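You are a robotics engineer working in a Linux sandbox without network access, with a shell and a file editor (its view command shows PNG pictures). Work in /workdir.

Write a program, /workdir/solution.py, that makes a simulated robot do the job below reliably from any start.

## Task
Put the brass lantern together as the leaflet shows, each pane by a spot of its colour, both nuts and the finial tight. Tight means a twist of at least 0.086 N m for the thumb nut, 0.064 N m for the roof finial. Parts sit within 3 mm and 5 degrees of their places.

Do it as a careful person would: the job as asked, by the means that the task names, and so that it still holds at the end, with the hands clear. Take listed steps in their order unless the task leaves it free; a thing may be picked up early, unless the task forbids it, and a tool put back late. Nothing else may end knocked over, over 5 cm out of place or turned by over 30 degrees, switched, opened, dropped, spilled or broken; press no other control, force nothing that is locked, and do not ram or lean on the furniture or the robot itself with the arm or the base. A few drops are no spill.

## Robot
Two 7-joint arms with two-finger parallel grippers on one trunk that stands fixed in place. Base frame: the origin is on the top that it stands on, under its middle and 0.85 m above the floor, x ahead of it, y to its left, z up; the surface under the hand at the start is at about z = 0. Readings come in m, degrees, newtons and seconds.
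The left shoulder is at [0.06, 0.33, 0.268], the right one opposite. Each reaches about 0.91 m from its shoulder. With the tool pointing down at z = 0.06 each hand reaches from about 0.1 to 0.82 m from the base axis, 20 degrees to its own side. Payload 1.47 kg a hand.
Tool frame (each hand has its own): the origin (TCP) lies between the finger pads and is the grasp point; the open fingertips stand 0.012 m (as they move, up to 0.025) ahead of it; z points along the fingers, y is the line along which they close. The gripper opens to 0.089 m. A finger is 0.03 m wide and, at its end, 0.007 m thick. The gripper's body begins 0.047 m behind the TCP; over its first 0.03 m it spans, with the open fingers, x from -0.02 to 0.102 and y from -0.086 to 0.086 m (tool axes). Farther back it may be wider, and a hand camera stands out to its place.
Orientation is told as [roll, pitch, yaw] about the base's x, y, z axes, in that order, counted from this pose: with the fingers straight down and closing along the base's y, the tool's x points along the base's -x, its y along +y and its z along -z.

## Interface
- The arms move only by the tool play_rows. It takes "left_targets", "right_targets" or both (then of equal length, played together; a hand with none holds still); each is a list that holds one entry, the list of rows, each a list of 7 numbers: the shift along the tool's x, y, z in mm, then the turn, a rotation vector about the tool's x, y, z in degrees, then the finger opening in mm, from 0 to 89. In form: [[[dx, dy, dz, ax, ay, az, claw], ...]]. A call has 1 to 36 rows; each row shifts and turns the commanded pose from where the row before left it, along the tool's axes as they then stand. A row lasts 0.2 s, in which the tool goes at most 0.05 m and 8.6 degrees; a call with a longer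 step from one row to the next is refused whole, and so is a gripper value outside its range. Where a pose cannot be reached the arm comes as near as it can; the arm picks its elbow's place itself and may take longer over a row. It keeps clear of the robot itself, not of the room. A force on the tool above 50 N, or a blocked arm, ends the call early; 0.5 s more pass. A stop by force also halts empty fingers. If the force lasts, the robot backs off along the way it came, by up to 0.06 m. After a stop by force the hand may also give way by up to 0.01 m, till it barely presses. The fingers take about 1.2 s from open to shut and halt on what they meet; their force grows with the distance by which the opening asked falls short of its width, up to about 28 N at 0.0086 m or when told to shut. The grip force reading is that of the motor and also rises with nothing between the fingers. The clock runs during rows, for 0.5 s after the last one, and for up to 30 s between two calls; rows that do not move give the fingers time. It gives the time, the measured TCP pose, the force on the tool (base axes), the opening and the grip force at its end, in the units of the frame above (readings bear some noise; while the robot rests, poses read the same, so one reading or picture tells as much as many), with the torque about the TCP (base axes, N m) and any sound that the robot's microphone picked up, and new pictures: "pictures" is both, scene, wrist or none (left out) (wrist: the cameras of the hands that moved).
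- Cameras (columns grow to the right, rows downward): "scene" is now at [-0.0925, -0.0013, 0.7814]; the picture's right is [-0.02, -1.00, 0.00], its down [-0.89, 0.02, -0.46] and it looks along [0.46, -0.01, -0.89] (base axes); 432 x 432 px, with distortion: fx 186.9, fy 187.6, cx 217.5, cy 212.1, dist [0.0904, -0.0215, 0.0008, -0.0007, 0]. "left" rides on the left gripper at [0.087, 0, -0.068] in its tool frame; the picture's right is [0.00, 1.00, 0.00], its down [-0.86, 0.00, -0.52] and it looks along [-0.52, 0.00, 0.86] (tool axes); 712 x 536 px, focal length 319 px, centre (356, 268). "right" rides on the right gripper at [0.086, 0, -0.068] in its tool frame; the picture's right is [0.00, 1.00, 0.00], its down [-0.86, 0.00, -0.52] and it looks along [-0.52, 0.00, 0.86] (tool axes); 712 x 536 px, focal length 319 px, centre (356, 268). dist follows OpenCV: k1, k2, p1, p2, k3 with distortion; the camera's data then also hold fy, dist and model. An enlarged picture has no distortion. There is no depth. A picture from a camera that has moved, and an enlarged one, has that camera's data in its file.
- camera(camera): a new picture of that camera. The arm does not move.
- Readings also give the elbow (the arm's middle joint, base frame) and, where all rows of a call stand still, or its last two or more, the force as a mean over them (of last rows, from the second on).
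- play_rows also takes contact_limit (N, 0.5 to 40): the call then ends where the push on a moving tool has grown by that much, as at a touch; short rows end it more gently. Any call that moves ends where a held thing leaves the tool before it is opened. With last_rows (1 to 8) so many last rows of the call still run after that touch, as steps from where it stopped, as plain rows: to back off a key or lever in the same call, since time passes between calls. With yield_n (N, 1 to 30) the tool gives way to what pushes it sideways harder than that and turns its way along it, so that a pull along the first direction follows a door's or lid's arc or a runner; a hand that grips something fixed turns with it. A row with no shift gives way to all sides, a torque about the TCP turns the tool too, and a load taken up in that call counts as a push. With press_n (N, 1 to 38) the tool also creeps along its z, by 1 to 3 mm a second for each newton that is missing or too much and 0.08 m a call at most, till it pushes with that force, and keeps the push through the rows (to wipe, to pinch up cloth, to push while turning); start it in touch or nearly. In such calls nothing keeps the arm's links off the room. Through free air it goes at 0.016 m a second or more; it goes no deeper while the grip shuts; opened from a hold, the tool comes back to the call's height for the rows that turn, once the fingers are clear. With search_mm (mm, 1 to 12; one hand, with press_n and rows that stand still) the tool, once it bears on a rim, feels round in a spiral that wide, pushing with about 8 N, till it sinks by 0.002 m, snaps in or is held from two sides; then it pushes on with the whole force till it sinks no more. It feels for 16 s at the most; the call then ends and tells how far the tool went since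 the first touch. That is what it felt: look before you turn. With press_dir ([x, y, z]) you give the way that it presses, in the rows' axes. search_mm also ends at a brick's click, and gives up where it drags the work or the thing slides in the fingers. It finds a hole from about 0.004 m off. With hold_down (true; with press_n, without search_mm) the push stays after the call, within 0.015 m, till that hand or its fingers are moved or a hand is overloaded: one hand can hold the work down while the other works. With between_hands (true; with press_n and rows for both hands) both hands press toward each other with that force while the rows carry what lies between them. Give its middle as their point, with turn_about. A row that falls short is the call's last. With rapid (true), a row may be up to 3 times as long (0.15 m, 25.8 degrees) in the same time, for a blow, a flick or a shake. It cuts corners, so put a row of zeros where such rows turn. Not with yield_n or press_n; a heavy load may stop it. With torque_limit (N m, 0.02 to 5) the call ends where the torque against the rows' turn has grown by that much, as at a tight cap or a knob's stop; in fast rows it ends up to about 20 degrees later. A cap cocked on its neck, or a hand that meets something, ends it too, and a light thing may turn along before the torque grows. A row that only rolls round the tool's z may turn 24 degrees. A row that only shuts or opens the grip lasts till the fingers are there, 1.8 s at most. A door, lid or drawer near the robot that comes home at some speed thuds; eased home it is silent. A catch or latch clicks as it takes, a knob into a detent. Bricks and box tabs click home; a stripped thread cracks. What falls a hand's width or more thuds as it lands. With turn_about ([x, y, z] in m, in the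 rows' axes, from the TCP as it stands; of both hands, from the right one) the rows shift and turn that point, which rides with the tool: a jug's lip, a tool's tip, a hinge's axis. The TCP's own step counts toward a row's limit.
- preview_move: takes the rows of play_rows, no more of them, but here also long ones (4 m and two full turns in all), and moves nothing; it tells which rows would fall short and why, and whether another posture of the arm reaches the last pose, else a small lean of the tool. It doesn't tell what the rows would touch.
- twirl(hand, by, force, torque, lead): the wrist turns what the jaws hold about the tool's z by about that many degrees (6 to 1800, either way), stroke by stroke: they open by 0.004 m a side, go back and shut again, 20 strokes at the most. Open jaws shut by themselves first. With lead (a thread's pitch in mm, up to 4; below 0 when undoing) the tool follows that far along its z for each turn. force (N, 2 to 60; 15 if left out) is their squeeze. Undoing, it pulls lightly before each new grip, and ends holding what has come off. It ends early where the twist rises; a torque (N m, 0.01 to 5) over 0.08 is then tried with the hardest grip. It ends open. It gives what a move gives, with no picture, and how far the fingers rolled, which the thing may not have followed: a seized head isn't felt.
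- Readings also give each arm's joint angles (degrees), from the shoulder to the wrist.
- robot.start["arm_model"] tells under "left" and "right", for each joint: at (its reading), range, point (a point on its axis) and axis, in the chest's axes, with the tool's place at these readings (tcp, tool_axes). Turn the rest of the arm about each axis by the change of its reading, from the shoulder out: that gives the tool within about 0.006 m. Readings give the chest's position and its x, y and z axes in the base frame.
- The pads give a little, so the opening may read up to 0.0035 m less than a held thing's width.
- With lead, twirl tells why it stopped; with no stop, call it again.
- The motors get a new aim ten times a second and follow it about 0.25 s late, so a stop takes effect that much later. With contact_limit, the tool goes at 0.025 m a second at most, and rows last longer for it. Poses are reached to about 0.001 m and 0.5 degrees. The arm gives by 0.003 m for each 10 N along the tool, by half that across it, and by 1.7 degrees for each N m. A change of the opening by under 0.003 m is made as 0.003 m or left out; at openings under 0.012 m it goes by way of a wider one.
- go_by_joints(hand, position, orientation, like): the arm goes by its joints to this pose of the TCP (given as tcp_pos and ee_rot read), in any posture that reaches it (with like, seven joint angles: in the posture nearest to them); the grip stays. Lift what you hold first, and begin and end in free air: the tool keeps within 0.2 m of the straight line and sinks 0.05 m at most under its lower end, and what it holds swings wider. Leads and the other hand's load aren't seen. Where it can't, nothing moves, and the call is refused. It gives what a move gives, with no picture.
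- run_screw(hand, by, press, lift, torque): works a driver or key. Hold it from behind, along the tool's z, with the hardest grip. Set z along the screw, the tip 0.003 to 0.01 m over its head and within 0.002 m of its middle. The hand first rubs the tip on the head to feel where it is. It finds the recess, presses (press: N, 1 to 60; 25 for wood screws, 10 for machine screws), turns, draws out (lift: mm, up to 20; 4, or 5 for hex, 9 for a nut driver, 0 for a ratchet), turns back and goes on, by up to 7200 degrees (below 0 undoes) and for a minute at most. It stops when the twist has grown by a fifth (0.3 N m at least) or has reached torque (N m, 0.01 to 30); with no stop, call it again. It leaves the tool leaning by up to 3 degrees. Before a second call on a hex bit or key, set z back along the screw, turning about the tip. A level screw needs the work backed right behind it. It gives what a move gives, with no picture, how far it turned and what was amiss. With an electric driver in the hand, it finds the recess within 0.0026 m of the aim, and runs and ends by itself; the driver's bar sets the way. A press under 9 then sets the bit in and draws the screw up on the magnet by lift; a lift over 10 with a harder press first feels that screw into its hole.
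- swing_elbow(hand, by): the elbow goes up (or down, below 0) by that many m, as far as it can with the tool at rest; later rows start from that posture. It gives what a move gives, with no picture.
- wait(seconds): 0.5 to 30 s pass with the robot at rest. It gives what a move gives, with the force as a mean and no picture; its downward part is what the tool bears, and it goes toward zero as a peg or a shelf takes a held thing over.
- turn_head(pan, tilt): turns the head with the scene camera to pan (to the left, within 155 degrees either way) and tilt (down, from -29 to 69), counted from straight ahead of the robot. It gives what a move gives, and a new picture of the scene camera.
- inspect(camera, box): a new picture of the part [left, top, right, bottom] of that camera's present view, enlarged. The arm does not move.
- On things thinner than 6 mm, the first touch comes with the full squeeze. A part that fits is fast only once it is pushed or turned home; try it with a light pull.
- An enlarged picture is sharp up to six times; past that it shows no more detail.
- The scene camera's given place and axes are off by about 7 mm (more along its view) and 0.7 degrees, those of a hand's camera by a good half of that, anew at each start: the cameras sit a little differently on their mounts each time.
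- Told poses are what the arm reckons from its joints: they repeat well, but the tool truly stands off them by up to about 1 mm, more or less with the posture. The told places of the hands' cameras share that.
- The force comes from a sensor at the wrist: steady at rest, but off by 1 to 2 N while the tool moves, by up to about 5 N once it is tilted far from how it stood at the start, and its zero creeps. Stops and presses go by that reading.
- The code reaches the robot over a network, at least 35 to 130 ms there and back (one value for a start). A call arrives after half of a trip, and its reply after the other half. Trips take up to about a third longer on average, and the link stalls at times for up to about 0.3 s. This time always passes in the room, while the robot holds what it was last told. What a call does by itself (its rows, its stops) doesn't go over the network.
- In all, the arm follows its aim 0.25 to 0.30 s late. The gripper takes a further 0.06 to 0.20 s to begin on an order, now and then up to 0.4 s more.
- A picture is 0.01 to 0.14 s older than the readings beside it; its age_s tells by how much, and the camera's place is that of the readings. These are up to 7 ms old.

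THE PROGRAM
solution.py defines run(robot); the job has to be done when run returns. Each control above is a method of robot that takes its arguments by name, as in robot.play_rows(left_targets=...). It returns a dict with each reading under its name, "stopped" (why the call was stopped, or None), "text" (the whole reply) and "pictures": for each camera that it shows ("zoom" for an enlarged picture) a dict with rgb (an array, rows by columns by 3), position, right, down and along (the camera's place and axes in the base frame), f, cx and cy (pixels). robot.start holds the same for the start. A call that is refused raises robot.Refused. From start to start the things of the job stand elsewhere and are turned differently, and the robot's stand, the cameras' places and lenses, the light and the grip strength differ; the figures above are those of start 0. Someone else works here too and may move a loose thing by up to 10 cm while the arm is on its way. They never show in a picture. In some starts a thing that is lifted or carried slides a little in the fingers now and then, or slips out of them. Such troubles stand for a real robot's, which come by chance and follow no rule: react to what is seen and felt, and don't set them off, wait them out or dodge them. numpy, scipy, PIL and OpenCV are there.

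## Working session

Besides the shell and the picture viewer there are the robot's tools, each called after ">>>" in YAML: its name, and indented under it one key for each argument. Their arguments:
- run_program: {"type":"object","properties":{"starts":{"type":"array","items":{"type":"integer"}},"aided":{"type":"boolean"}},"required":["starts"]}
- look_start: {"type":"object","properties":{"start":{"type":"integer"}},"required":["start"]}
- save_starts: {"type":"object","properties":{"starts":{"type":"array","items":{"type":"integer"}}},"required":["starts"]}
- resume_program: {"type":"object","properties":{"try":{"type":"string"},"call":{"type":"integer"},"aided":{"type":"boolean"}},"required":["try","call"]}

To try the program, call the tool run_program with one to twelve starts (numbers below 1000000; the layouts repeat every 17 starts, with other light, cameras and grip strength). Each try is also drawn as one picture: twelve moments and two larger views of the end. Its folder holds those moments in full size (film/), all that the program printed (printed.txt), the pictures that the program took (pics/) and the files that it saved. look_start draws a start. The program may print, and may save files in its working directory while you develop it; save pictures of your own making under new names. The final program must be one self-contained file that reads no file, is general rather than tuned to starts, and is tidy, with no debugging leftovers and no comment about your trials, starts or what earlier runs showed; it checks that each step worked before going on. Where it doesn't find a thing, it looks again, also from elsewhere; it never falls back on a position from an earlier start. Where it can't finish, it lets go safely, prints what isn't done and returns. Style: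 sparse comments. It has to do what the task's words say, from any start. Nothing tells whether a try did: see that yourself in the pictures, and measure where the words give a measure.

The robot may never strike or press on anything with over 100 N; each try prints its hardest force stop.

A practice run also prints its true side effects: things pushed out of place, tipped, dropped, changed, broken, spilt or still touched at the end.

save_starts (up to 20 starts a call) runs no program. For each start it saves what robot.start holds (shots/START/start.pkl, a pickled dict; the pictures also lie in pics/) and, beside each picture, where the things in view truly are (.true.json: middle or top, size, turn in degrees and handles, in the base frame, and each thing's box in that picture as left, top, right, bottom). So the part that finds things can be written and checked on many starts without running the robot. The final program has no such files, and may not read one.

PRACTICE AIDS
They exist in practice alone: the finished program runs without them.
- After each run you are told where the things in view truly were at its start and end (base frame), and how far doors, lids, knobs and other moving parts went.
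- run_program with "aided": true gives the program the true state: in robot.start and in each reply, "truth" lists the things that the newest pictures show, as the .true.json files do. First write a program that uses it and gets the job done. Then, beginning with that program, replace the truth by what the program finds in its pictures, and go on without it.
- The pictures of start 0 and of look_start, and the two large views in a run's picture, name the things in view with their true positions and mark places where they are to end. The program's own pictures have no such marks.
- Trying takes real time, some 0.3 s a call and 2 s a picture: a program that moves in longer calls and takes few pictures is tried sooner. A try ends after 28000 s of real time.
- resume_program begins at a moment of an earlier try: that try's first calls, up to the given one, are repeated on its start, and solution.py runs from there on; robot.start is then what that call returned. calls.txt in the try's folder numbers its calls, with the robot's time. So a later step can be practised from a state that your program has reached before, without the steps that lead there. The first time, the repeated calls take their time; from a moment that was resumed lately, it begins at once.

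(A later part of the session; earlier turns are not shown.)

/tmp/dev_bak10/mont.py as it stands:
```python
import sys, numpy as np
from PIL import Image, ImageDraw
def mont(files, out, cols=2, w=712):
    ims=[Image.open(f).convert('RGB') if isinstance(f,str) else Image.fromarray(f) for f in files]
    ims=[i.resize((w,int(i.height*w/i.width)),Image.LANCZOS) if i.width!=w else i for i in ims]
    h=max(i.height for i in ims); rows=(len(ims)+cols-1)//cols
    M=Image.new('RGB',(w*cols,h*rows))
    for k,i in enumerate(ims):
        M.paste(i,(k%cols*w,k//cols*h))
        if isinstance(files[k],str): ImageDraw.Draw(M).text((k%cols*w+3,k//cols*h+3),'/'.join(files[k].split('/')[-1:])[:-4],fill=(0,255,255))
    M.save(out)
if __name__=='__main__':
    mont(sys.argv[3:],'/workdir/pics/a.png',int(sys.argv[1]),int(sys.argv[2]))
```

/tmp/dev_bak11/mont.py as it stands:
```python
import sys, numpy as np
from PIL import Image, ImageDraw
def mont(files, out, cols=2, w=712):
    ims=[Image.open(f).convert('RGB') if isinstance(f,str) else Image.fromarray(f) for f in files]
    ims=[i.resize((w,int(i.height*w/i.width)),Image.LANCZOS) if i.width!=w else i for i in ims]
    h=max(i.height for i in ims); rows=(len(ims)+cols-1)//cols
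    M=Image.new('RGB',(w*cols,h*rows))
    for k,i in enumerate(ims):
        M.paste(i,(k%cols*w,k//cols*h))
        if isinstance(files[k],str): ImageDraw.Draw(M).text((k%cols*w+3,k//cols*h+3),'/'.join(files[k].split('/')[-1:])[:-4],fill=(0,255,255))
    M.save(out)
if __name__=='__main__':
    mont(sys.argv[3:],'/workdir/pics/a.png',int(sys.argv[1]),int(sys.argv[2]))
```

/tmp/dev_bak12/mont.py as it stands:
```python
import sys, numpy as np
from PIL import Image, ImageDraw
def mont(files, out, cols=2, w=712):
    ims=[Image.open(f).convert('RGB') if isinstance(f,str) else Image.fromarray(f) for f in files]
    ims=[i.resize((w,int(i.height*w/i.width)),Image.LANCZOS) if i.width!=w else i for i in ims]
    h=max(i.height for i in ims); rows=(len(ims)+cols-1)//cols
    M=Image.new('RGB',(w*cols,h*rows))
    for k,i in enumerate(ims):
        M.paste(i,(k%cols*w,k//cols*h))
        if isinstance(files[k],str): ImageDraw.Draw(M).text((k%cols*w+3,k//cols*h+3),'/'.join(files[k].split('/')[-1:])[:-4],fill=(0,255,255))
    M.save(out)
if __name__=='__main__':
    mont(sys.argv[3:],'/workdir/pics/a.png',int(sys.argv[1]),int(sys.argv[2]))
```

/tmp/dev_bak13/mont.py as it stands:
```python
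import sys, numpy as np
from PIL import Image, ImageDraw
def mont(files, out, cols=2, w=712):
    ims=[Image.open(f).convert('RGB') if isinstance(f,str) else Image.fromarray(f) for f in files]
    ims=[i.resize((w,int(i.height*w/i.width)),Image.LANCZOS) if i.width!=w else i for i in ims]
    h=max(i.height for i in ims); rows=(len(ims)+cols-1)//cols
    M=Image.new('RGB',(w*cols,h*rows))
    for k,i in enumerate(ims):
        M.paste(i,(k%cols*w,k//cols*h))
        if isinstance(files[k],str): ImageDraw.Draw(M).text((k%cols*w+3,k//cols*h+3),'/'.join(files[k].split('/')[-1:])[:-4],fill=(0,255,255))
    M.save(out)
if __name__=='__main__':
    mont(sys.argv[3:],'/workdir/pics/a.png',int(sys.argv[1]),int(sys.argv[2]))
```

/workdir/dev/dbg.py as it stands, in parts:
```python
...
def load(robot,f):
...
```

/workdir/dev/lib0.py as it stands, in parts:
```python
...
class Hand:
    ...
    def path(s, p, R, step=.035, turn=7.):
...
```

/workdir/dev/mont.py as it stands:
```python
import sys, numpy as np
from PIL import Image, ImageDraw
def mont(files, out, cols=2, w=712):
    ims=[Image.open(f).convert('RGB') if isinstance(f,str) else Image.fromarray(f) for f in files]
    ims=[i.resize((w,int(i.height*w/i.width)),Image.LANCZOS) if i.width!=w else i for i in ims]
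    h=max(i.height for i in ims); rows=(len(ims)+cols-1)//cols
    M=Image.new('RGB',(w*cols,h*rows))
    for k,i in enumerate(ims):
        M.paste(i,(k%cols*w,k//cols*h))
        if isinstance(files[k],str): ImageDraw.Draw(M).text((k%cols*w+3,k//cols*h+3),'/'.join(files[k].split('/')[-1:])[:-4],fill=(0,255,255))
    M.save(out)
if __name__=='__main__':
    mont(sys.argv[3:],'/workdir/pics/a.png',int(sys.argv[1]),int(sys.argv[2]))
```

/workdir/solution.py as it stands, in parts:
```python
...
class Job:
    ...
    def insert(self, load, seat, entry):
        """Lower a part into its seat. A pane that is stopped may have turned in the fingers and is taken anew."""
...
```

View /workdir/pics/a.png

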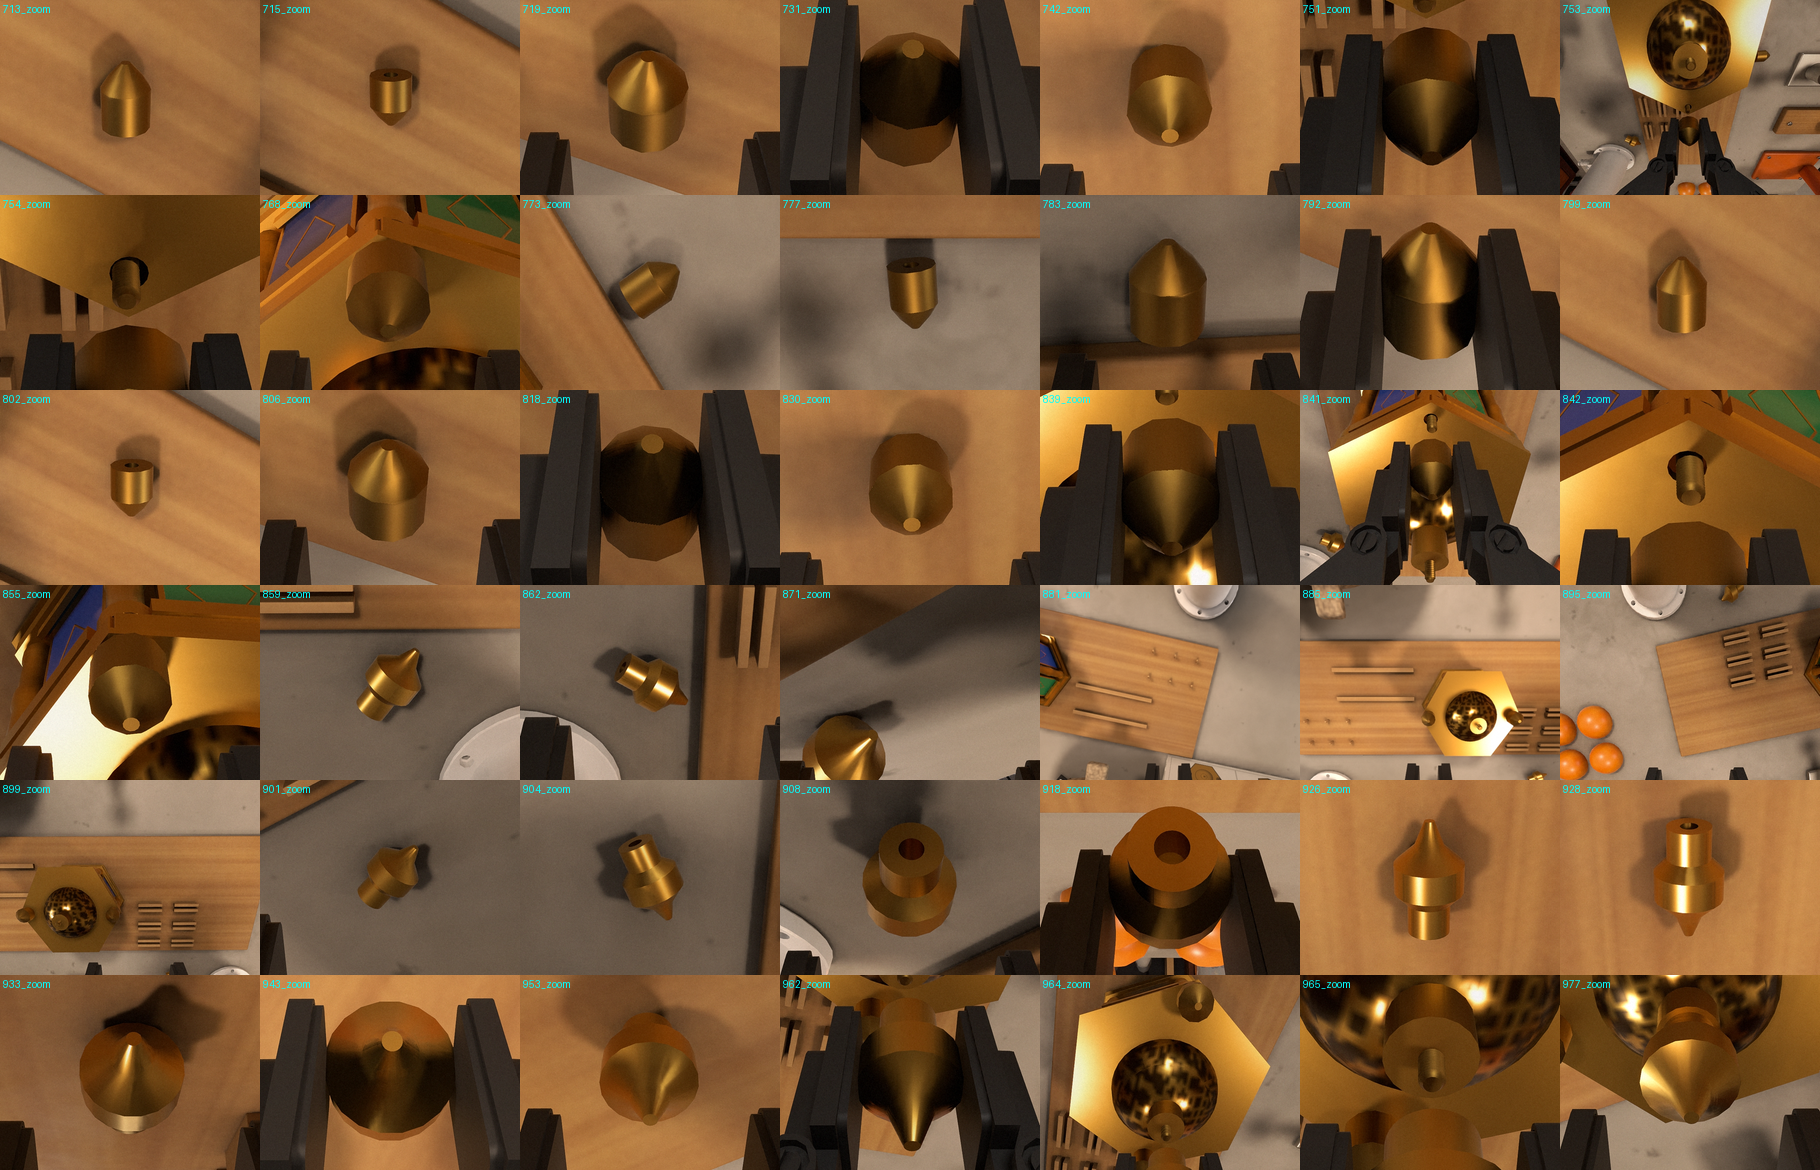

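>>> run_program:
  starts: [162,163,164,165,166,167,168,169,170,171,172,173]

```text
start 162: the program ran to its end; ended at 2030 s after 732 calls; force stops 0; side effects: none; picture: runs/061_start162/film.png
truly, at the start (base frame, m): lantern base middle [0.224, 0.023, 0.075], turned -176.0 degrees; candle cup middle [0.443, -0.136, 0.016], turned 96.0 degrees; short candle middle [0.212, 0.2, 0.037], turned -90.0 degrees; lantern column middle [0.207, 0.345, 0.05], turned -90.0 degrees; lantern column middle [0.207, 0.3, 0.05], turned -90.0 degrees; lantern column middle [0.207, 0.255, 0.05], turned -90.0 degrees; lantern column middle [0.257, 0.345, 0.05], turned -90.0 degrees; lantern column middle [0.257, 0.3, 0.05], turned -90.0 degrees; lantern column middle [0.257, 0.255, 0.05], turned -90.0 degrees; slotted crown middle [0.332, 0.19, 0.024], turned -90.0 degrees; red pane middle [0.198, -0.195, 0.059], turned -90.0 degrees; green pane middle [0.238, -0.12, 0.059], turned -90.0 degrees; blue pane middle [0.278, -0.195, 0.059], turned -90.0 degrees; red pane middle [0.278, -0.12, 0.059], turned -90.0 degrees; green pane middle [0.238, -0.195, 0.059], turned -90.0 degrees; blue pane middle [0.198, -0.12, 0.059], turned -90.0 degrees
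truly, at the end (base frame, m): lantern base middle [0.295, 0.008, 0.075], turned -176.0 degrees; candle cup middle [0.294, 0.008, 0.04], turned 115.0 degrees; short candle middle [0.293, 0.009, 0.057], turned 141.0 degrees; lantern column middle [0.361, 0.012, 0.065], turned 139.0 degrees; lantern column middle [0.266, -0.052, 0.065], turned -145.0 degrees; lantern column middle [0.258, 0.062, 0.065], turned -171.0 degrees; lantern column middle [0.324, 0.067, 0.065], turned -171.0 degrees; lantern column middle [0.331, -0.048, 0.065], turned 14.0 degrees; lantern column middle [0.228, 0.003, 0.065], turned 56.0 degrees; slotted crown middle [0.295, 0.007, 0.107], turned -117.0 degrees; green pane middle [0.243, 0.032, 0.075], turned 63.0 degrees; blue pane middle [0.247, -0.025, 0.075], turned -56.0 degrees; red pane middle [0.291, 0.064, 0.075], turned -176.0 degrees; green pane middle [0.347, -0.018, 0.075], turned 64.0 degrees; blue pane middle [0.343, 0.039, 0.075], turned -57.0 degrees; lantern roof middle [0.296, 0.009, 0.148], turned -176.0 degrees
the lantern is together

start 163: the program ran to its end; ended at 2090 s after 774 calls; force stops 0; side effects: none; picture: runs/061_start163/film.png
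truly, at the start (base frame, m): lantern base middle [0.233, 0.006, 0.075], turned -14.0 degrees; candle cup middle [0.212, 0.14, 0.024], turned -90.0 degrees; short candle middle [0.212, 0.2, 0.037], turned -90.0 degrees; lantern column middle [0.207, 0.345, 0.05], turned -90.0 degrees; lantern column middle [0.207, 0.3, 0.05], turned -90.0 degrees; lantern column middle [0.207, 0.255, 0.05], turned -90.0 degrees; lantern column middle [0.257, 0.345, 0.05], turned -90.0 degrees; lantern column middle [0.257, 0.3, 0.05], turned -90.0 degrees; lantern column middle [0.257, 0.255, 0.05], turned -90.0 degrees; slotted crown middle [0.332, 0.19, 0.024], turned -90.0 degrees; red pane middle [0.198, -0.195, 0.059], turned -90.0 degrees; green pane middle [0.238, -0.12, 0.059], turned -90.0 degrees; blue pane middle [0.278, -0.195, 0.059], turned -90.0 degrees; red pane middle [0.278, -0.12, 0.059], turned -90.0 degrees; green pane middle [0.238, -0.195, 0.059], turned -90.0 degrees; blue pane middle [0.198, -0.12, 0.059], turned -90.0 degrees
truly, at the end (base frame, m): lantern base middle [0.294, 0.005, 0.075], turned -15.0 degrees; candle cup middle [0.294, 0.005, 0.04], turned -33.0 degrees; short candle middle [0.293, 0.005, 0.057], turned 171.0 degrees; lantern column middle [0.358, -0.011, 0.065], turned 125.0 degrees; lantern column middle [0.34, 0.052, 0.065], turned -159.0 degrees; lantern column middle [0.248, -0.042, 0.065], turned -110.0 degrees; lantern column middle [0.277, 0.069, 0.065], turned -148.0 degrees; lantern column middle [0.231, 0.022, 0.065], turned -1.0 degrees; lantern column middle [0.312, -0.059, 0.065], turned 83.0 degrees; slotted crown middle [0.295, 0.005, 0.107], turned -75.0 degrees; red pane middle [0.309, 0.061, 0.075], turned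 -15.0 degrees; green pane middle [0.254, 0.046, 0.075], turned -135.0 degrees; blue pane middle [0.24, -0.009, 0.075], turned -75.0 degrees; red pane middle [0.281, -0.05, 0.075], turned 165.0 degrees; green pane middle [0.335, -0.035, 0.075], turned 45.0 degrees; blue pane middle [0.35, 0.021, 0.075], turned -75.0 degrees
setback: the green pane does not go in
setback: the nut stopped above its seat
the lantern is together

start 164: the program ran to its end; ended at 2198 s after 848 calls; force stops 0; side effects: none; picture: runs/061_start164/film.png
truly, at the start (base frame, m): lantern base middle [0.428, -0.003, 0.073], turned -111.0 degrees; candle cup middle [0.263, 0.058, 0.024], turned -9.0 degrees; short candle middle [0.32, 0.363, 0.037], turned -19.0 degrees; lantern column middle [0.207, 0.345, 0.05], turned -90.0 degrees; lantern column middle [0.207, 0.3, 0.05], turned -90.0 degrees; lantern column middle [0.207, 0.255, 0.05], turned -90.0 degrees; lantern column middle [0.257, 0.345, 0.05], turned -90.0 degrees; lantern column middle [0.257, 0.3, 0.05], turned -90.0 degrees; lantern column middle [0.257, 0.255, 0.05], turned -90.0 degrees; slotted crown middle [0.332, 0.19, 0.024], turned -90.0 degrees; red pane middle [0.198, -0.195, 0.059], turned -90.0 degrees; green pane middle [0.238, -0.12, 0.059], turned -90.0 degrees; blue pane middle [0.278, -0.195, 0.059], turned -90.0 degrees; red pane middle [0.278, -0.12, 0.059], turned -90.0 degrees; green pane middle [0.238, -0.195, 0.059], turned -90.0 degrees; blue pane middle [0.198, -0.12, 0.059], turned -90.0 degrees
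truly, at the end (base frame, m): lantern base middle [0.289, 0.007, 0.075], turned -111.0 degrees; short candle middle [0.289, 0.009, 0.057], turned -88.0 degrees; lantern column middle [0.247, 0.059, 0.065], turned -172.0 degrees; lantern column middle [0.223, -0.003, 0.065], turned -93.0 degrees; slotted crown middle [0.289, 0.008, 0.107], turned -111.0 degrees; green pane middle [0.245, -0.029, 0.075], turned -51.0 degrees; red pane middle [0.236, 0.028, 0.075], turned -111.0 degrees; lantern roof middle [0.289, 0.009, 0.148], turned -111.0 degrees; thumb nut middle [0.265, -0.054, 0.138], turned -53.0 degrees; thumb nut middle [0.312, 0.069, 0.138], turned -77.0 degrees; roof finial middle [0.289, 0.009, 0.198], turned 37.0 degrees
setback: the nut is not where it was
setback: the part slipped out of the fingers
the lantern is together

start 165: the program ran to its end; ended at 2318 s after 897 calls; force stops 0; side effects: none; picture: runs/061_start165/film.png
truly, at the start (base frame, m): lantern base middle [0.404, -0.09, 0.075], turned -172.0 degrees; candle cup middle [0.23, -0.131, 0.024], turned -44.0 degrees; short candle middle [0.316, 0.213, 0.037], turned 175.0 degrees; lantern column middle [0.207, 0.245, 0.05], turned -90.0 degrees; lantern column middle [0.207, 0.2, 0.05], turned -90.0 degrees; lantern column middle [0.207, 0.155, 0.05], turned -90.0 degrees; lantern column middle [0.257, 0.245, 0.05], turned -90.0 degrees; lantern column middle [0.257, 0.2, 0.05], turned -90.0 degrees; lantern column middle [0.257, 0.155, 0.05], turned -90.0 degrees; slotted crown middle [0.332, 0.09, 0.024], turned -90.0 degrees; red pane middle [0.198, -0.295, 0.059], turned -90.0 degrees; green pane middle [0.238, -0.22, 0.059], turned -90.0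 degrees; blue pane middle [0.278, -0.295, 0.059], turned -90.0 degrees; red pane middle [0.278, -0.22, 0.059], turned -90.0 degrees; green pane middle [0.238, -0.295, 0.059], turned -90.0 degrees; blue pane middle [0.198, -0.22, 0.059], turned -90.0 degrees
truly, at the end (base frame, m): lantern base middle [0.292, -0.09, 0.075], turned -170.0 degrees; short candle middle [0.293, -0.09, 0.057], turned -23.0 degrees; lantern column middle [0.226, -0.101, 0.065], turned -14.0 degrees; lantern column middle [0.25, -0.039, 0.065], turned -44.0 degrees; slotted crown middle [0.293, -0.09, 0.107], turned -171.0 degrees; green pane middle [0.24, -0.07, 0.075], turned -110.0 degrees; blue pane middle [0.248, -0.125, 0.075], turned 129.0 degrees; lantern roof middle [0.292, -0.089, 0.148], turned 10.0 degrees; thumb nut middle [0.227, -0.101, 0.138], turned -9.0 degrees; thumb nut middle [0.357, -0.079, 0.138], turned -95.0 degrees; roof finial middle [0.292, -0.089, 0.198], turned 24.0 degrees
setback: the base did not stay in place
setback: the part slipped out of the fingers
setback: the part slipped out of the fingers
setback: the part slipped out of the fingers
the lantern is together

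start 166: the program ran to its end; ended at 2236 s after 852 calls; force stops 0; side effects: none; picture: runs/061_start166/film.png
truly, at the start (base frame, m): lantern base middle [0.229, -0.11, 0.075], turned -2.0 degrees; candle cup middle [0.407, -0.124, 0.024], turned -78.0 degrees; short candle middle [0.306, 0.32, 0.011], turned -180.0 degrees; lantern column middle [0.207, 0.245, 0.05], turned -90.0 degrees; lantern column middle [0.207, 0.2, 0.05], turned -90.0 degrees; lantern column middle [0.207, 0.155, 0.05], turned -90.0 degrees; lantern column middle [0.257, 0.245, 0.05], turned -90.0 degrees; lantern column middle [0.257, 0.2, 0.05], turned -90.0 degrees; lantern column middle [0.257, 0.155, 0.05], turned -90.0 degrees; slotted crown middle [0.332, 0.09, 0.024], turned -90.0 degrees; red pane middle [0.198, -0.295, 0.059], turned -90.0 degrees; green pane middle [0.238, -0.22, 0.059], turned -90.0 degrees; blue pane middle [0.278, -0.295, 0.059], turned -90.0 degrees; red pane middle [0.278, -0.22, 0.059], turned -90.0 degrees; green pane middle [0.238, -0.295, 0.059], turned -90.0 degrees; blue pane middle [0.198, -0.22, 0.059], turned -90.0 degrees
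truly, at the end (base frame, m): lantern base middle [0.291, -0.09, 0.075], turned -1.0 degrees; candle cup middle [0.29, -0.09, 0.04], turned -140.0 degrees; short candle middle [0.289, -0.091, 0.057], turned -113.0 degrees; lantern column middle [0.357, -0.092, 0.065], turned 156.0 degrees; lantern column middle [0.259, -0.033, 0.065], turned 118.0 degrees; lantern column middle [0.325, -0.034, 0.065], turned -118.0 degrees; slotted crown middle [0.291, -0.091, 0.107], turned 179.0 degrees; green pane middle [0.242, -0.061, 0.075], turned -122.0 degrees; blue pane middle [0.342, -0.063, 0.075], turned -61.0 degrees; red pane middle [0.293, -0.033, 0.075], turned 179.0 degrees; blue pane middle [0.241, -0.117, 0.075], turned 119.0 degrees; lantern roof middle [0.291, -0.09, 0.148], turned 179.0 degrees; thumb nut middle [0.357, -0.092, 0.138], turned 88.0 degrees; thumb nut middle [0.225, -0.089, 0.138], turned -110.0 degrees; roof finial middle [0.291, -0.09, 0.198], turned -118.0 degrees
setback: the candle is not where it was
the lantern is together

start 167: the program ran to its end; ended at 1958 s after 707 calls; force stops 0; side effects: none; picture: runs/061_start167/film.png
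truly, at the start (base frame, m): lantern base middle [0.292, -0.085, 0.075], turned -90.0 degrees; candle cup middle [0.19, 0.037, 0.024], turned 123.0 degrees; short candle middle [0.361, 0.211, 0.037], turned 22.0 degrees; lantern column middle [0.207, 0.245, 0.05], turned -90.0 degrees; lantern column middle [0.207, 0.2, 0.05], turned -90.0 degrees; lantern column middle [0.207, 0.155, 0.05], turned -90.0 degrees; lantern column middle [0.257, 0.245, 0.05], turned -90.0 degrees; lantern column middle [0.257, 0.2, 0.05], turned -90.0 degrees; lantern column middle [0.257, 0.155, 0.05], turned -90.0 degrees; slotted crown middle [0.332, 0.09, 0.024], turned -90.0 degrees; red pane middle [0.198, -0.295, 0.059], turned -90.0 degrees; green pane middle [0.238, -0.22, 0.059], turned -90.0 degrees; blue pane middle [0.278, -0.295, 0.059], turned -90.0 degrees; red pane middle [0.278, -0.22, 0.059], turned -90.0 degrees; green pane middle [0.238, -0.295, 0.059], turned -90.0 degrees; blue pane middle [0.198, -0.22, 0.059], turned -90.0 degrees
truly, at the end (base frame, m): lantern base middle [0.292, -0.085, 0.075], turned -90.0 degrees; short candle middle [0.292, -0.087, 0.057], turned 78.0 degrees; lantern column middle [0.234, -0.118, 0.065], turned 18.0 degrees; lantern column middle [0.235, -0.052, 0.065], turned -30.0 degrees; slotted crown middle [0.293, -0.085, 0.107], turned -150.0 degrees; blue pane middle [0.263, -0.035, 0.075], turned -150.0 degrees; red pane middle [0.235, -0.084, 0.075], turned -90.0 degrees; lantern roof middle [0.293, -0.086, 0.148], turned -90.0 degrees; thumb nut middle [0.292, -0.019, 0.138], turned 113.0 degrees; thumb nut middle [0.292, -0.151, 0.138], turned 163.0 degrees; roof finial middle [0.293, -0.086, 0.198], turned -12.0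 degrees
the lantern is together

start 168: the program ran to its end; ended at 1898 s after 679 calls; force stops 0; side effects: none; picture: runs/061_start168/film.png
truly, at the start (base frame, m): lantern base middle [0.292, 0.065, 0.075], turned -90.0 degrees; candle cup middle [0.32, -0.049, 0.024], turned 98.0 degrees; short candle middle [0.255, 0.451, 0.025], turned 74.0 degrees; lantern column middle [0.207, 0.395, 0.05], turned -90.0 degrees; lantern column middle [0.207, 0.35, 0.05], turned -90.0 degrees; lantern column middle [0.207, 0.305, 0.05], turned -90.0 degrees; lantern column middle [0.257, 0.395, 0.05], turned -90.0 degrees; lantern column middle [0.257, 0.35, 0.05], turned -90.0 degrees; lantern column middle [0.257, 0.305, 0.05], turned -90.0 degrees; slotted crown middle [0.332, 0.24, 0.024], turned -90.0 degrees; red pane middle [0.198, -0.145, 0.059], turned -90.0 degrees; green pane middle [0.238, -0.07, 0.059], turned -90.0 degrees; blue pane middle [0.278, -0.145, 0.059], turned -90.0 degrees; red pane middle [0.278, -0.07, 0.059], turned -90.0 degrees; green pane middle [0.238, -0.145, 0.059], turned -90.0 degrees; blue pane middle [0.198, -0.07, 0.059], turned -90.0 degrees
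truly, at the end (base frame, m): lantern base middle [0.292, 0.065, 0.075], turned -90.0 degrees; slotted crown middle [0.292, 0.065, 0.107], turned -31.0 degrees; red pane middle [0.235, 0.065, 0.075], turned 90.0 degrees; lantern roof middle [0.292, 0.066, 0.148], turned 90.0 degrees; thumb nut middle [0.292, -0.001, 0.138], turned 63.0 degrees; thumb nut middle [0.292, 0.131, 0.138], turned 1.0 degrees; roof finial middle [0.292, 0.066, 0.198], turned -168.0 degrees
the lantern is together

start 169: the program ran to its end; ended at 2405 s after 947 calls; force stops 0; side effects: none; picture: runs/061_start169/film.png
truly, at the start (base frame, m): lantern base middle [0.382, -0.069, 0.075], turned -174.0 degrees; candle cup middle [0.182, 0.105, 0.024], turned -114.0 degrees; short candle middle [0.292, 0.299, 0.037], turned 97.0 degrees; lantern column middle [0.204, 0.264, 0.05], turned -90.0 degrees; lantern column middle [0.204, 0.219, 0.05], turned -90.0 degrees; lantern column middle [0.205, 0.174, 0.05], turned -90.0 degrees; lantern column middle [0.254, 0.264, 0.05], turned -90.0 degrees; lantern column middle [0.254, 0.219, 0.05], turned -90.0 degrees; lantern column middle [0.255, 0.174, 0.05], turned -90.0 degrees; slotted crown middle [0.33, 0.109, 0.024], turned -90.0 degrees; red pane middle [0.197, -0.276, 0.059], turned -90.0 degrees; green pane middle [0.237, -0.201, 0.059], turned -90.0 degrees; blue pane middle [0.277, -0.276, 0.059], turned -90.0 degrees; red pane middle [0.277, -0.201, 0.059], turned -90.0 degrees; green pane middle [0.237, -0.276, 0.059], turned -90.0 degrees; blue pane middle [0.197, -0.201, 0.059], turned -90.0 degrees
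truly, at the end (base frame, m): lantern base middle [0.29, -0.078, 0.075], turned -175.0 degrees; short candle middle [0.291, -0.078, 0.057], turned 59.0 degrees; lantern column middle [0.224, -0.083, 0.065], turned 116.0 degrees; lantern column middle [0.356, -0.071, 0.065], turned 131.0 degrees; lantern column middle [0.253, -0.024, 0.065], turned 101.0 degrees; lantern column middle [0.329, -0.132, 0.065], turned 103.0 degrees; slotted crown middle [0.29, -0.078, 0.107], turned 125.0 degrees; green pane middle [0.239, -0.053, 0.075], turned 65.0 degrees; red pane middle [0.285, -0.02, 0.075], turned 5.0 degrees; blue pane middle [0.245, -0.111, 0.075], turned -55.0 degrees; lantern roof middle [0.29, -0.078, 0.148], turned 5.0 degrees; thumb nut middle [0.225, -0.084, 0.138], turned -16.0 degrees; thumb nut middle [0.356, -0.071, 0.138], turned 57.0 degrees; roof finial middle [0.29, -0.078, 0.198], turned 15.0 degrees
setback: the part slipped out of the fingers
setback: the part slipped out of the fingers
setback: the part slipped out of the fingers
setback: the part slipped out of the fingers
setback: the finial is not where it was
the lantern is together

start 170: the program ran to its end; ended at 2106 s after 779 calls; force stops 0; side effects: none; picture: runs/061_start170/film.png
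truly, at the start (base frame, m): lantern base middle [0.292, 0.015, 0.075], turned -90.0 degrees; candle cup middle [0.212, 0.14, 0.024], turned -90.0 degrees; short candle middle [0.362, 0.338, 0.037], turned 38.0 degrees; lantern column middle [0.207, 0.345, 0.05], turned -90.0 degrees; lantern column middle [0.207, 0.3, 0.05], turned -90.0 degrees; lantern column middle [0.207, 0.255, 0.05], turned -90.0 degrees; lantern column middle [0.257, 0.345, 0.05], turned -90.0 degrees; lantern column middle [0.257, 0.3, 0.05], turned -90.0 degrees; lantern column middle [0.257, 0.255, 0.05], turned -90.0 degrees; slotted crown middle [0.332, 0.19, 0.024], turned -90.0 degrees; red pane middle [0.198, -0.195, 0.059], turned -90.0 degrees; green pane middle [0.238, -0.12, 0.059], turned -90.0 degrees; blue pane middle [0.278, -0.195, 0.059], turned -90.0 degrees; red pane middle [0.278, -0.12, 0.059], turned -90.0 degrees; green pane middle [0.238, -0.195, 0.059], turned -90.0 degrees; blue pane middle [0.198, -0.12, 0.059], turned -90.0 degrees
truly, at the end (base frame, m): lantern base middle [0.291, 0.016, 0.075], turned -90.0 degrees; candle cup middle [0.292, 0.015, 0.04], turned -55.0 degrees; short candle middle [0.292, 0.014, 0.057], turned 83.0 degrees; lantern column middle [0.348, -0.018, 0.065], turned 114.0 degrees; lantern column middle [0.349, 0.049, 0.065], turned 156.0 degrees; lantern column middle [0.291, -0.051, 0.065], turned -156.0 degrees; lantern column middle [0.234, 0.048, 0.065], turned -161.0 degrees; lantern column middle [0.291, 0.082, 0.065], turned -110.0 degrees; lantern column middle [0.234, -0.018, 0.065], turned -142.0 degrees; slotted crown middle [0.291, 0.015, 0.107], turned -91.0 degrees; green pane middle [0.264, -0.034, 0.075],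 turned -30.0 degrees; blue pane middle [0.263, 0.065, 0.075], turned 30.0 degrees; red pane middle [0.235, 0.015, 0.075], turned 90.0 degrees; green pane middle [0.321, 0.065, 0.075], turned -31.0 degrees; lantern roof middle [0.292, 0.017, 0.148], turned 91.0 degrees; thumb nut middle [0.291, -0.05, 0.138], turned 95.0 degrees
setback: the nut stopped above its seat
the lantern is together

start 171: the program ran to its end; ended at 2214 s after 889 calls; force stops 0; side effects: none; picture: runs/061_start171/film.png
truly, at the start (base frame, m): lantern base middle [0.34, -0.098, 0.075], turned -15.0 degrees; candle cup middle [0.204, 0.039, 0.024], turned -91.0 degrees; short candle middle [0.26, 0.321, 0.025], turned 74.0 degrees; lantern column middle [0.203, 0.245, 0.05], turned -91.0 degrees; lantern column middle [0.202, 0.2, 0.05], turned -91.0 degrees; lantern column middle [0.201, 0.155, 0.05], turned -91.0 degrees; lantern column middle [0.253, 0.244, 0.05], turned -91.0 degrees; lantern column middle [0.252, 0.199, 0.05], turned -91.0 degrees; lantern column middle [0.251, 0.154, 0.05], turned -91.0 degrees; slotted crown middle [0.325, 0.087, 0.024], turned -91.0 degrees; red pane middle [0.184, -0.295, 0.059], turned -91.0 degrees; green pane middle [0.226, -0.221, 0.059], turned -91.0 degrees; blue pane middle [0.264, -0.297, 0.059], turned -91.0 degrees; red pane middle [0.266, -0.222, 0.059], turned -91.0 degrees; green pane middle [0.224, -0.296, 0.059], turned -91.0 degrees; blue pane middle [0.186, -0.22, 0.059], turned -91.0 degrees
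truly, at the end (base frame, m): lantern base middle [0.281, -0.091, 0.075], turned -14.0 degrees; short candle middle [0.28, -0.092, 0.057], turned -131.0 degrees; lantern column middle [0.234, -0.139, 0.065], turned 41.0 degrees; lantern column middle [0.217, -0.074, 0.065], turned -173.0 degrees; lantern column middle [0.345, -0.107, 0.065], turned 143.0 degrees; lantern column middle [0.327, -0.044, 0.065], turned 97.0 degrees; lantern column middle [0.262, -0.027, 0.065], turned 98.0 degrees; slotted crown middle [0.281, -0.091, 0.107], turned -135.0 degrees; blue pane middle [0.227, -0.106, 0.075], turned -74.0 degrees; red pane middle [0.296, -0.036, 0.075], turned 165.0 degrees; green pane middle [0.24, -0.052, 0.075], turned -135.0 degrees; lantern roof middle [0.282, -0.092, 0.148], turned 165.0 degrees; thumb nut middle [0.217, -0.075, 0.138], turned -45.0 degrees; thumb nut middle [0.345, -0.107, 0.138], turned 32.0 degrees; roof finial middle [0.282, -0.092, 0.198], turned 149.0 degrees
setback: the green pane is not where it was
setback: the blue pane is not where it was
setback: the blue pane does not go in
the lantern is together

start 172: the program ran to its end; ended at 1949 s after 727 calls; force stops 0; side effects: none; picture: runs/061_start172/film.png
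truly, at the start (base frame, m): lantern base middle [0.292, 0.015, 0.075], turned -90.0 degrees; candle cup middle [0.212, 0.14, 0.024], turned -90.0 degrees; short candle middle [0.325, 0.379, 0.037], turned -147.0 degrees; lantern column middle [0.207, 0.345, 0.05], turned -90.0 degrees; lantern column middle [0.207, 0.3, 0.05], turned -90.0 degrees; lantern column middle [0.207, 0.255, 0.05], turned -90.0 degrees; lantern column middle [0.257, 0.345, 0.05], turned -90.0 degrees; lantern column middle [0.257, 0.3, 0.05], turned -90.0 degrees; lantern column middle [0.257, 0.255, 0.05], turned -90.0 degrees; slotted crown middle [0.332, 0.19, 0.024], turned -90.0 degrees; red pane middle [0.198, -0.195, 0.059], turned -90.0 degrees; green pane middle [0.238, -0.12, 0.059], turned -90.0 degrees; blue pane middle [0.278, -0.195, 0.059], turned -90.0 degrees; red pane middle [0.278, -0.12, 0.059], turned -90.0 degrees; green pane middle [0.238, -0.195, 0.059], turned -90.0 degrees; blue pane middle [0.198, -0.12, 0.059], turned -90.0 degrees
truly, at the end (base frame, m): lantern base middle [0.292, 0.016, 0.075], turned -90.0 degrees; short candle middle [0.292, 0.014, 0.057], turned 88.0 degrees; lantern column middle [0.234, 0.048, 0.065], turned -156.0 degrees; lantern column middle [0.234, -0.018, 0.065], turned -142.0 degrees; slotted crown middle [0.292, 0.016, 0.107], turned -90.0 degrees; red pane middle [0.235, 0.015, 0.075], turned -90.0 degrees; lantern roof middle [0.29, 0.016, 0.148], turned -90.0 degrees; thumb nut middle [0.291, -0.05, 0.138], turned 80.0 degrees; thumb nut middle [0.292, 0.082, 0.138], turned 85.0 degrees; roof finial middle [0.29, 0.016, 0.198], turned -95.0 degrees
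the lantern is together

start 173: the program ran to its end; ended at 1909 s after 710 calls; force stops 0; side effects: none; picture: runs/061_start173/film.png
truly, at the start (base frame, m): lantern base middle [0.292, 0.065, 0.075], turned -90.0 degrees; candle cup middle [0.161, 0.195, 0.019], turned -152.0 degrees; short candle middle [0.217, 0.468, 0.011], turned 180.0 degrees; lantern column middle [0.207, 0.395, 0.05], turned -90.0 degrees; lantern column middle [0.207, 0.35, 0.05], turned -90.0 degrees; lantern column middle [0.207, 0.305, 0.05], turned -90.0 degrees; lantern column middle [0.257, 0.395, 0.05], turned -90.0 degrees; lantern column middle [0.257, 0.35, 0.05], turned -90.0 degrees; lantern column middle [0.257, 0.305, 0.05], turned -90.0 degrees; slotted crown middle [0.332, 0.24, 0.024], turned -90.0 degrees; red pane middle [0.198, -0.145, 0.059], turned -90.0 degrees; green pane middle [0.238, -0.07, 0.059], turned -90.0 degrees; blue pane middle [0.278, -0.145, 0.059], turned -90.0 degrees; red pane middle [0.278, -0.07, 0.059], turned -90.0 degrees; green pane middle [0.238, -0.145, 0.059], turned -90.0 degrees; blue pane middle [0.198, -0.07, 0.059], turned -90.0 degrees
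truly, at the end (base frame, m): lantern base middle [0.292, 0.067, 0.075], turned -90.0 degrees; lantern column middle [0.234, 0.1, 0.065], turned -165.0 degrees; lantern column middle [0.293, 0.0, 0.065], turned 155.0 degrees; lantern column middle [0.349, 0.1, 0.065], turned 62.0 degrees; lantern column middle [0.235, 0.034, 0.065], turned -83.0 degrees; slotted crown middle [0.293, 0.067, 0.107], turned -30.0 degrees; green pane middle [0.264, 0.018, 0.075], turned 151.0 degrees; red pane middle [0.236, 0.066, 0.075], turned 90.0 degrees; lantern roof middle [0.292, 0.068, 0.148], turned 91.0 degrees; thumb nut middle [0.291, 0.133, 0.138], turned -70.0 degrees; thumb nut middle [0.292, 0.001, 0.138], turned 166.0 degrees; roof finial middle [0.292, 0.068, 0.198], turned -115.0 degrees
the lantern is together
```

```bash
cd /workdir/runs; cat > /tmp/chk.py <<'E'
import sys,glob,json,re
sys.path.insert(0,'/workdir/dev')
from mont import mont
num=lambda f:int(re.findall(r'(\d+)_zoom',f)[0])
out=[]
for s in range(162,174):
    fs=sorted(glob.glob(f'061_start{s}/pics/*_zoom.png'),key=num)
    out.append([f for f in fs if .399<json.load(open(f[:-4]+'.json'))['position'][2]<.406 and 640<json.load(open(f[:-4]+'.json'))['f']<900][-1])
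mont(out,'/workdir/pics/a.png',4,450)
out=[]
for s in (162,163,170):
    fs=sorted(glob.glob(f'061_start{s}/pics/*_zoom.png'),key=num)
    calls=[l.split()[-1] for l in open(f'061_start{s}/calls.txt') if l.strip() and l.split()[0].rstrip(':').isdigit()]
    k=-1; after=False; picks=[]
    for c in calls:
        if c=='twirl': after=True
        if c=='inspect':
            k+=1
            if after: picks.append(fs[k])
            after=False
    print(s,len(fs),k+1,picks); out+=picks
mont(out,'/workdir/pics/b.png',5,360)
E
python /tmp/chk.py; grep -c slipped 06[01]_start*/printed.txt | tr '\n' ' '; cat 06[01]_start*/printed.txt | sort | uniq -c; cmp /workdir/solution.py 061_start173/solution.py && echo same
```

```text
162 114 114 ['061_start162/pics/662_zoom.png', '061_start162/pics/732_zoom.png', '061_start162/pics/787_zoom.png']
163 125 125 ['061_start163/pics/626_zoom.png', '061_start163/pics/643_zoom.png', '061_start163/pics/686_zoom.png', '061_start163/pics/771_zoom.png', '061_start163/pics/832_zoom.png']
170 118 118 ['061_start170/pics/609_zoom.png', '061_start170/pics/688_zoom.png', '061_start170/pics/703_zoom.png', '061_start170/pics/714_zoom.png', '061_start170/pics/761_zoom.png', '061_start170/pics/774_zoom.png', '061_start170/pics/837_zoom.png']
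060_start150/printed.txt:0 060_start151/printed.txt:0 060_start152/printed.txt:2 060_start153/printed.txt:2 060_start154/printed.txt:0 060_start155/printed.txt:0 060_start156/printed.txt:3 060_start157/printed.txt:1 060_start158/printed.txt:4 060_start159/printed.txt:0 060_start160/printed.txt:0 060_start161/printed.txt:0 061_start162/printed.txt:0 061_start163/printed.txt:0 061_start164/printed.txt:1 061_start165/printed.txt:3 061_start166/printed.txt:0 061_start167/printed.txt:0 061_start168/printed.txt:0 061_start169/printed.txt:4 061_start170/printed.txt:0 061_start171/printed.txt:0 061_start172/printed.txt:0 061_start173/printed.txt:0       1 setback: the base did not stay in place
      2 setback: the blue pane does not go in
      1 setback: the blue pane is not where it was
      1 setback: the candle is not where it was
      1 setback: the cup is not where it was
      1 setback: the fingers missed the cup
      1 setback: the fingers missed the nut
      2 setback: the finial is not where it was
      1 setback: the green pane does not go in
      1 setback: the green pane is not where it was
      3 setback: the nut is not where it was
      2 setback: the nut stopped above its seat
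     20 setback: the part slipped out of the fingers
      1 setback: the place is out of reach
      1 setback: the red pane is not where it was
      1 setback: the roof is not where it was
     24 the lantern is together
same
```

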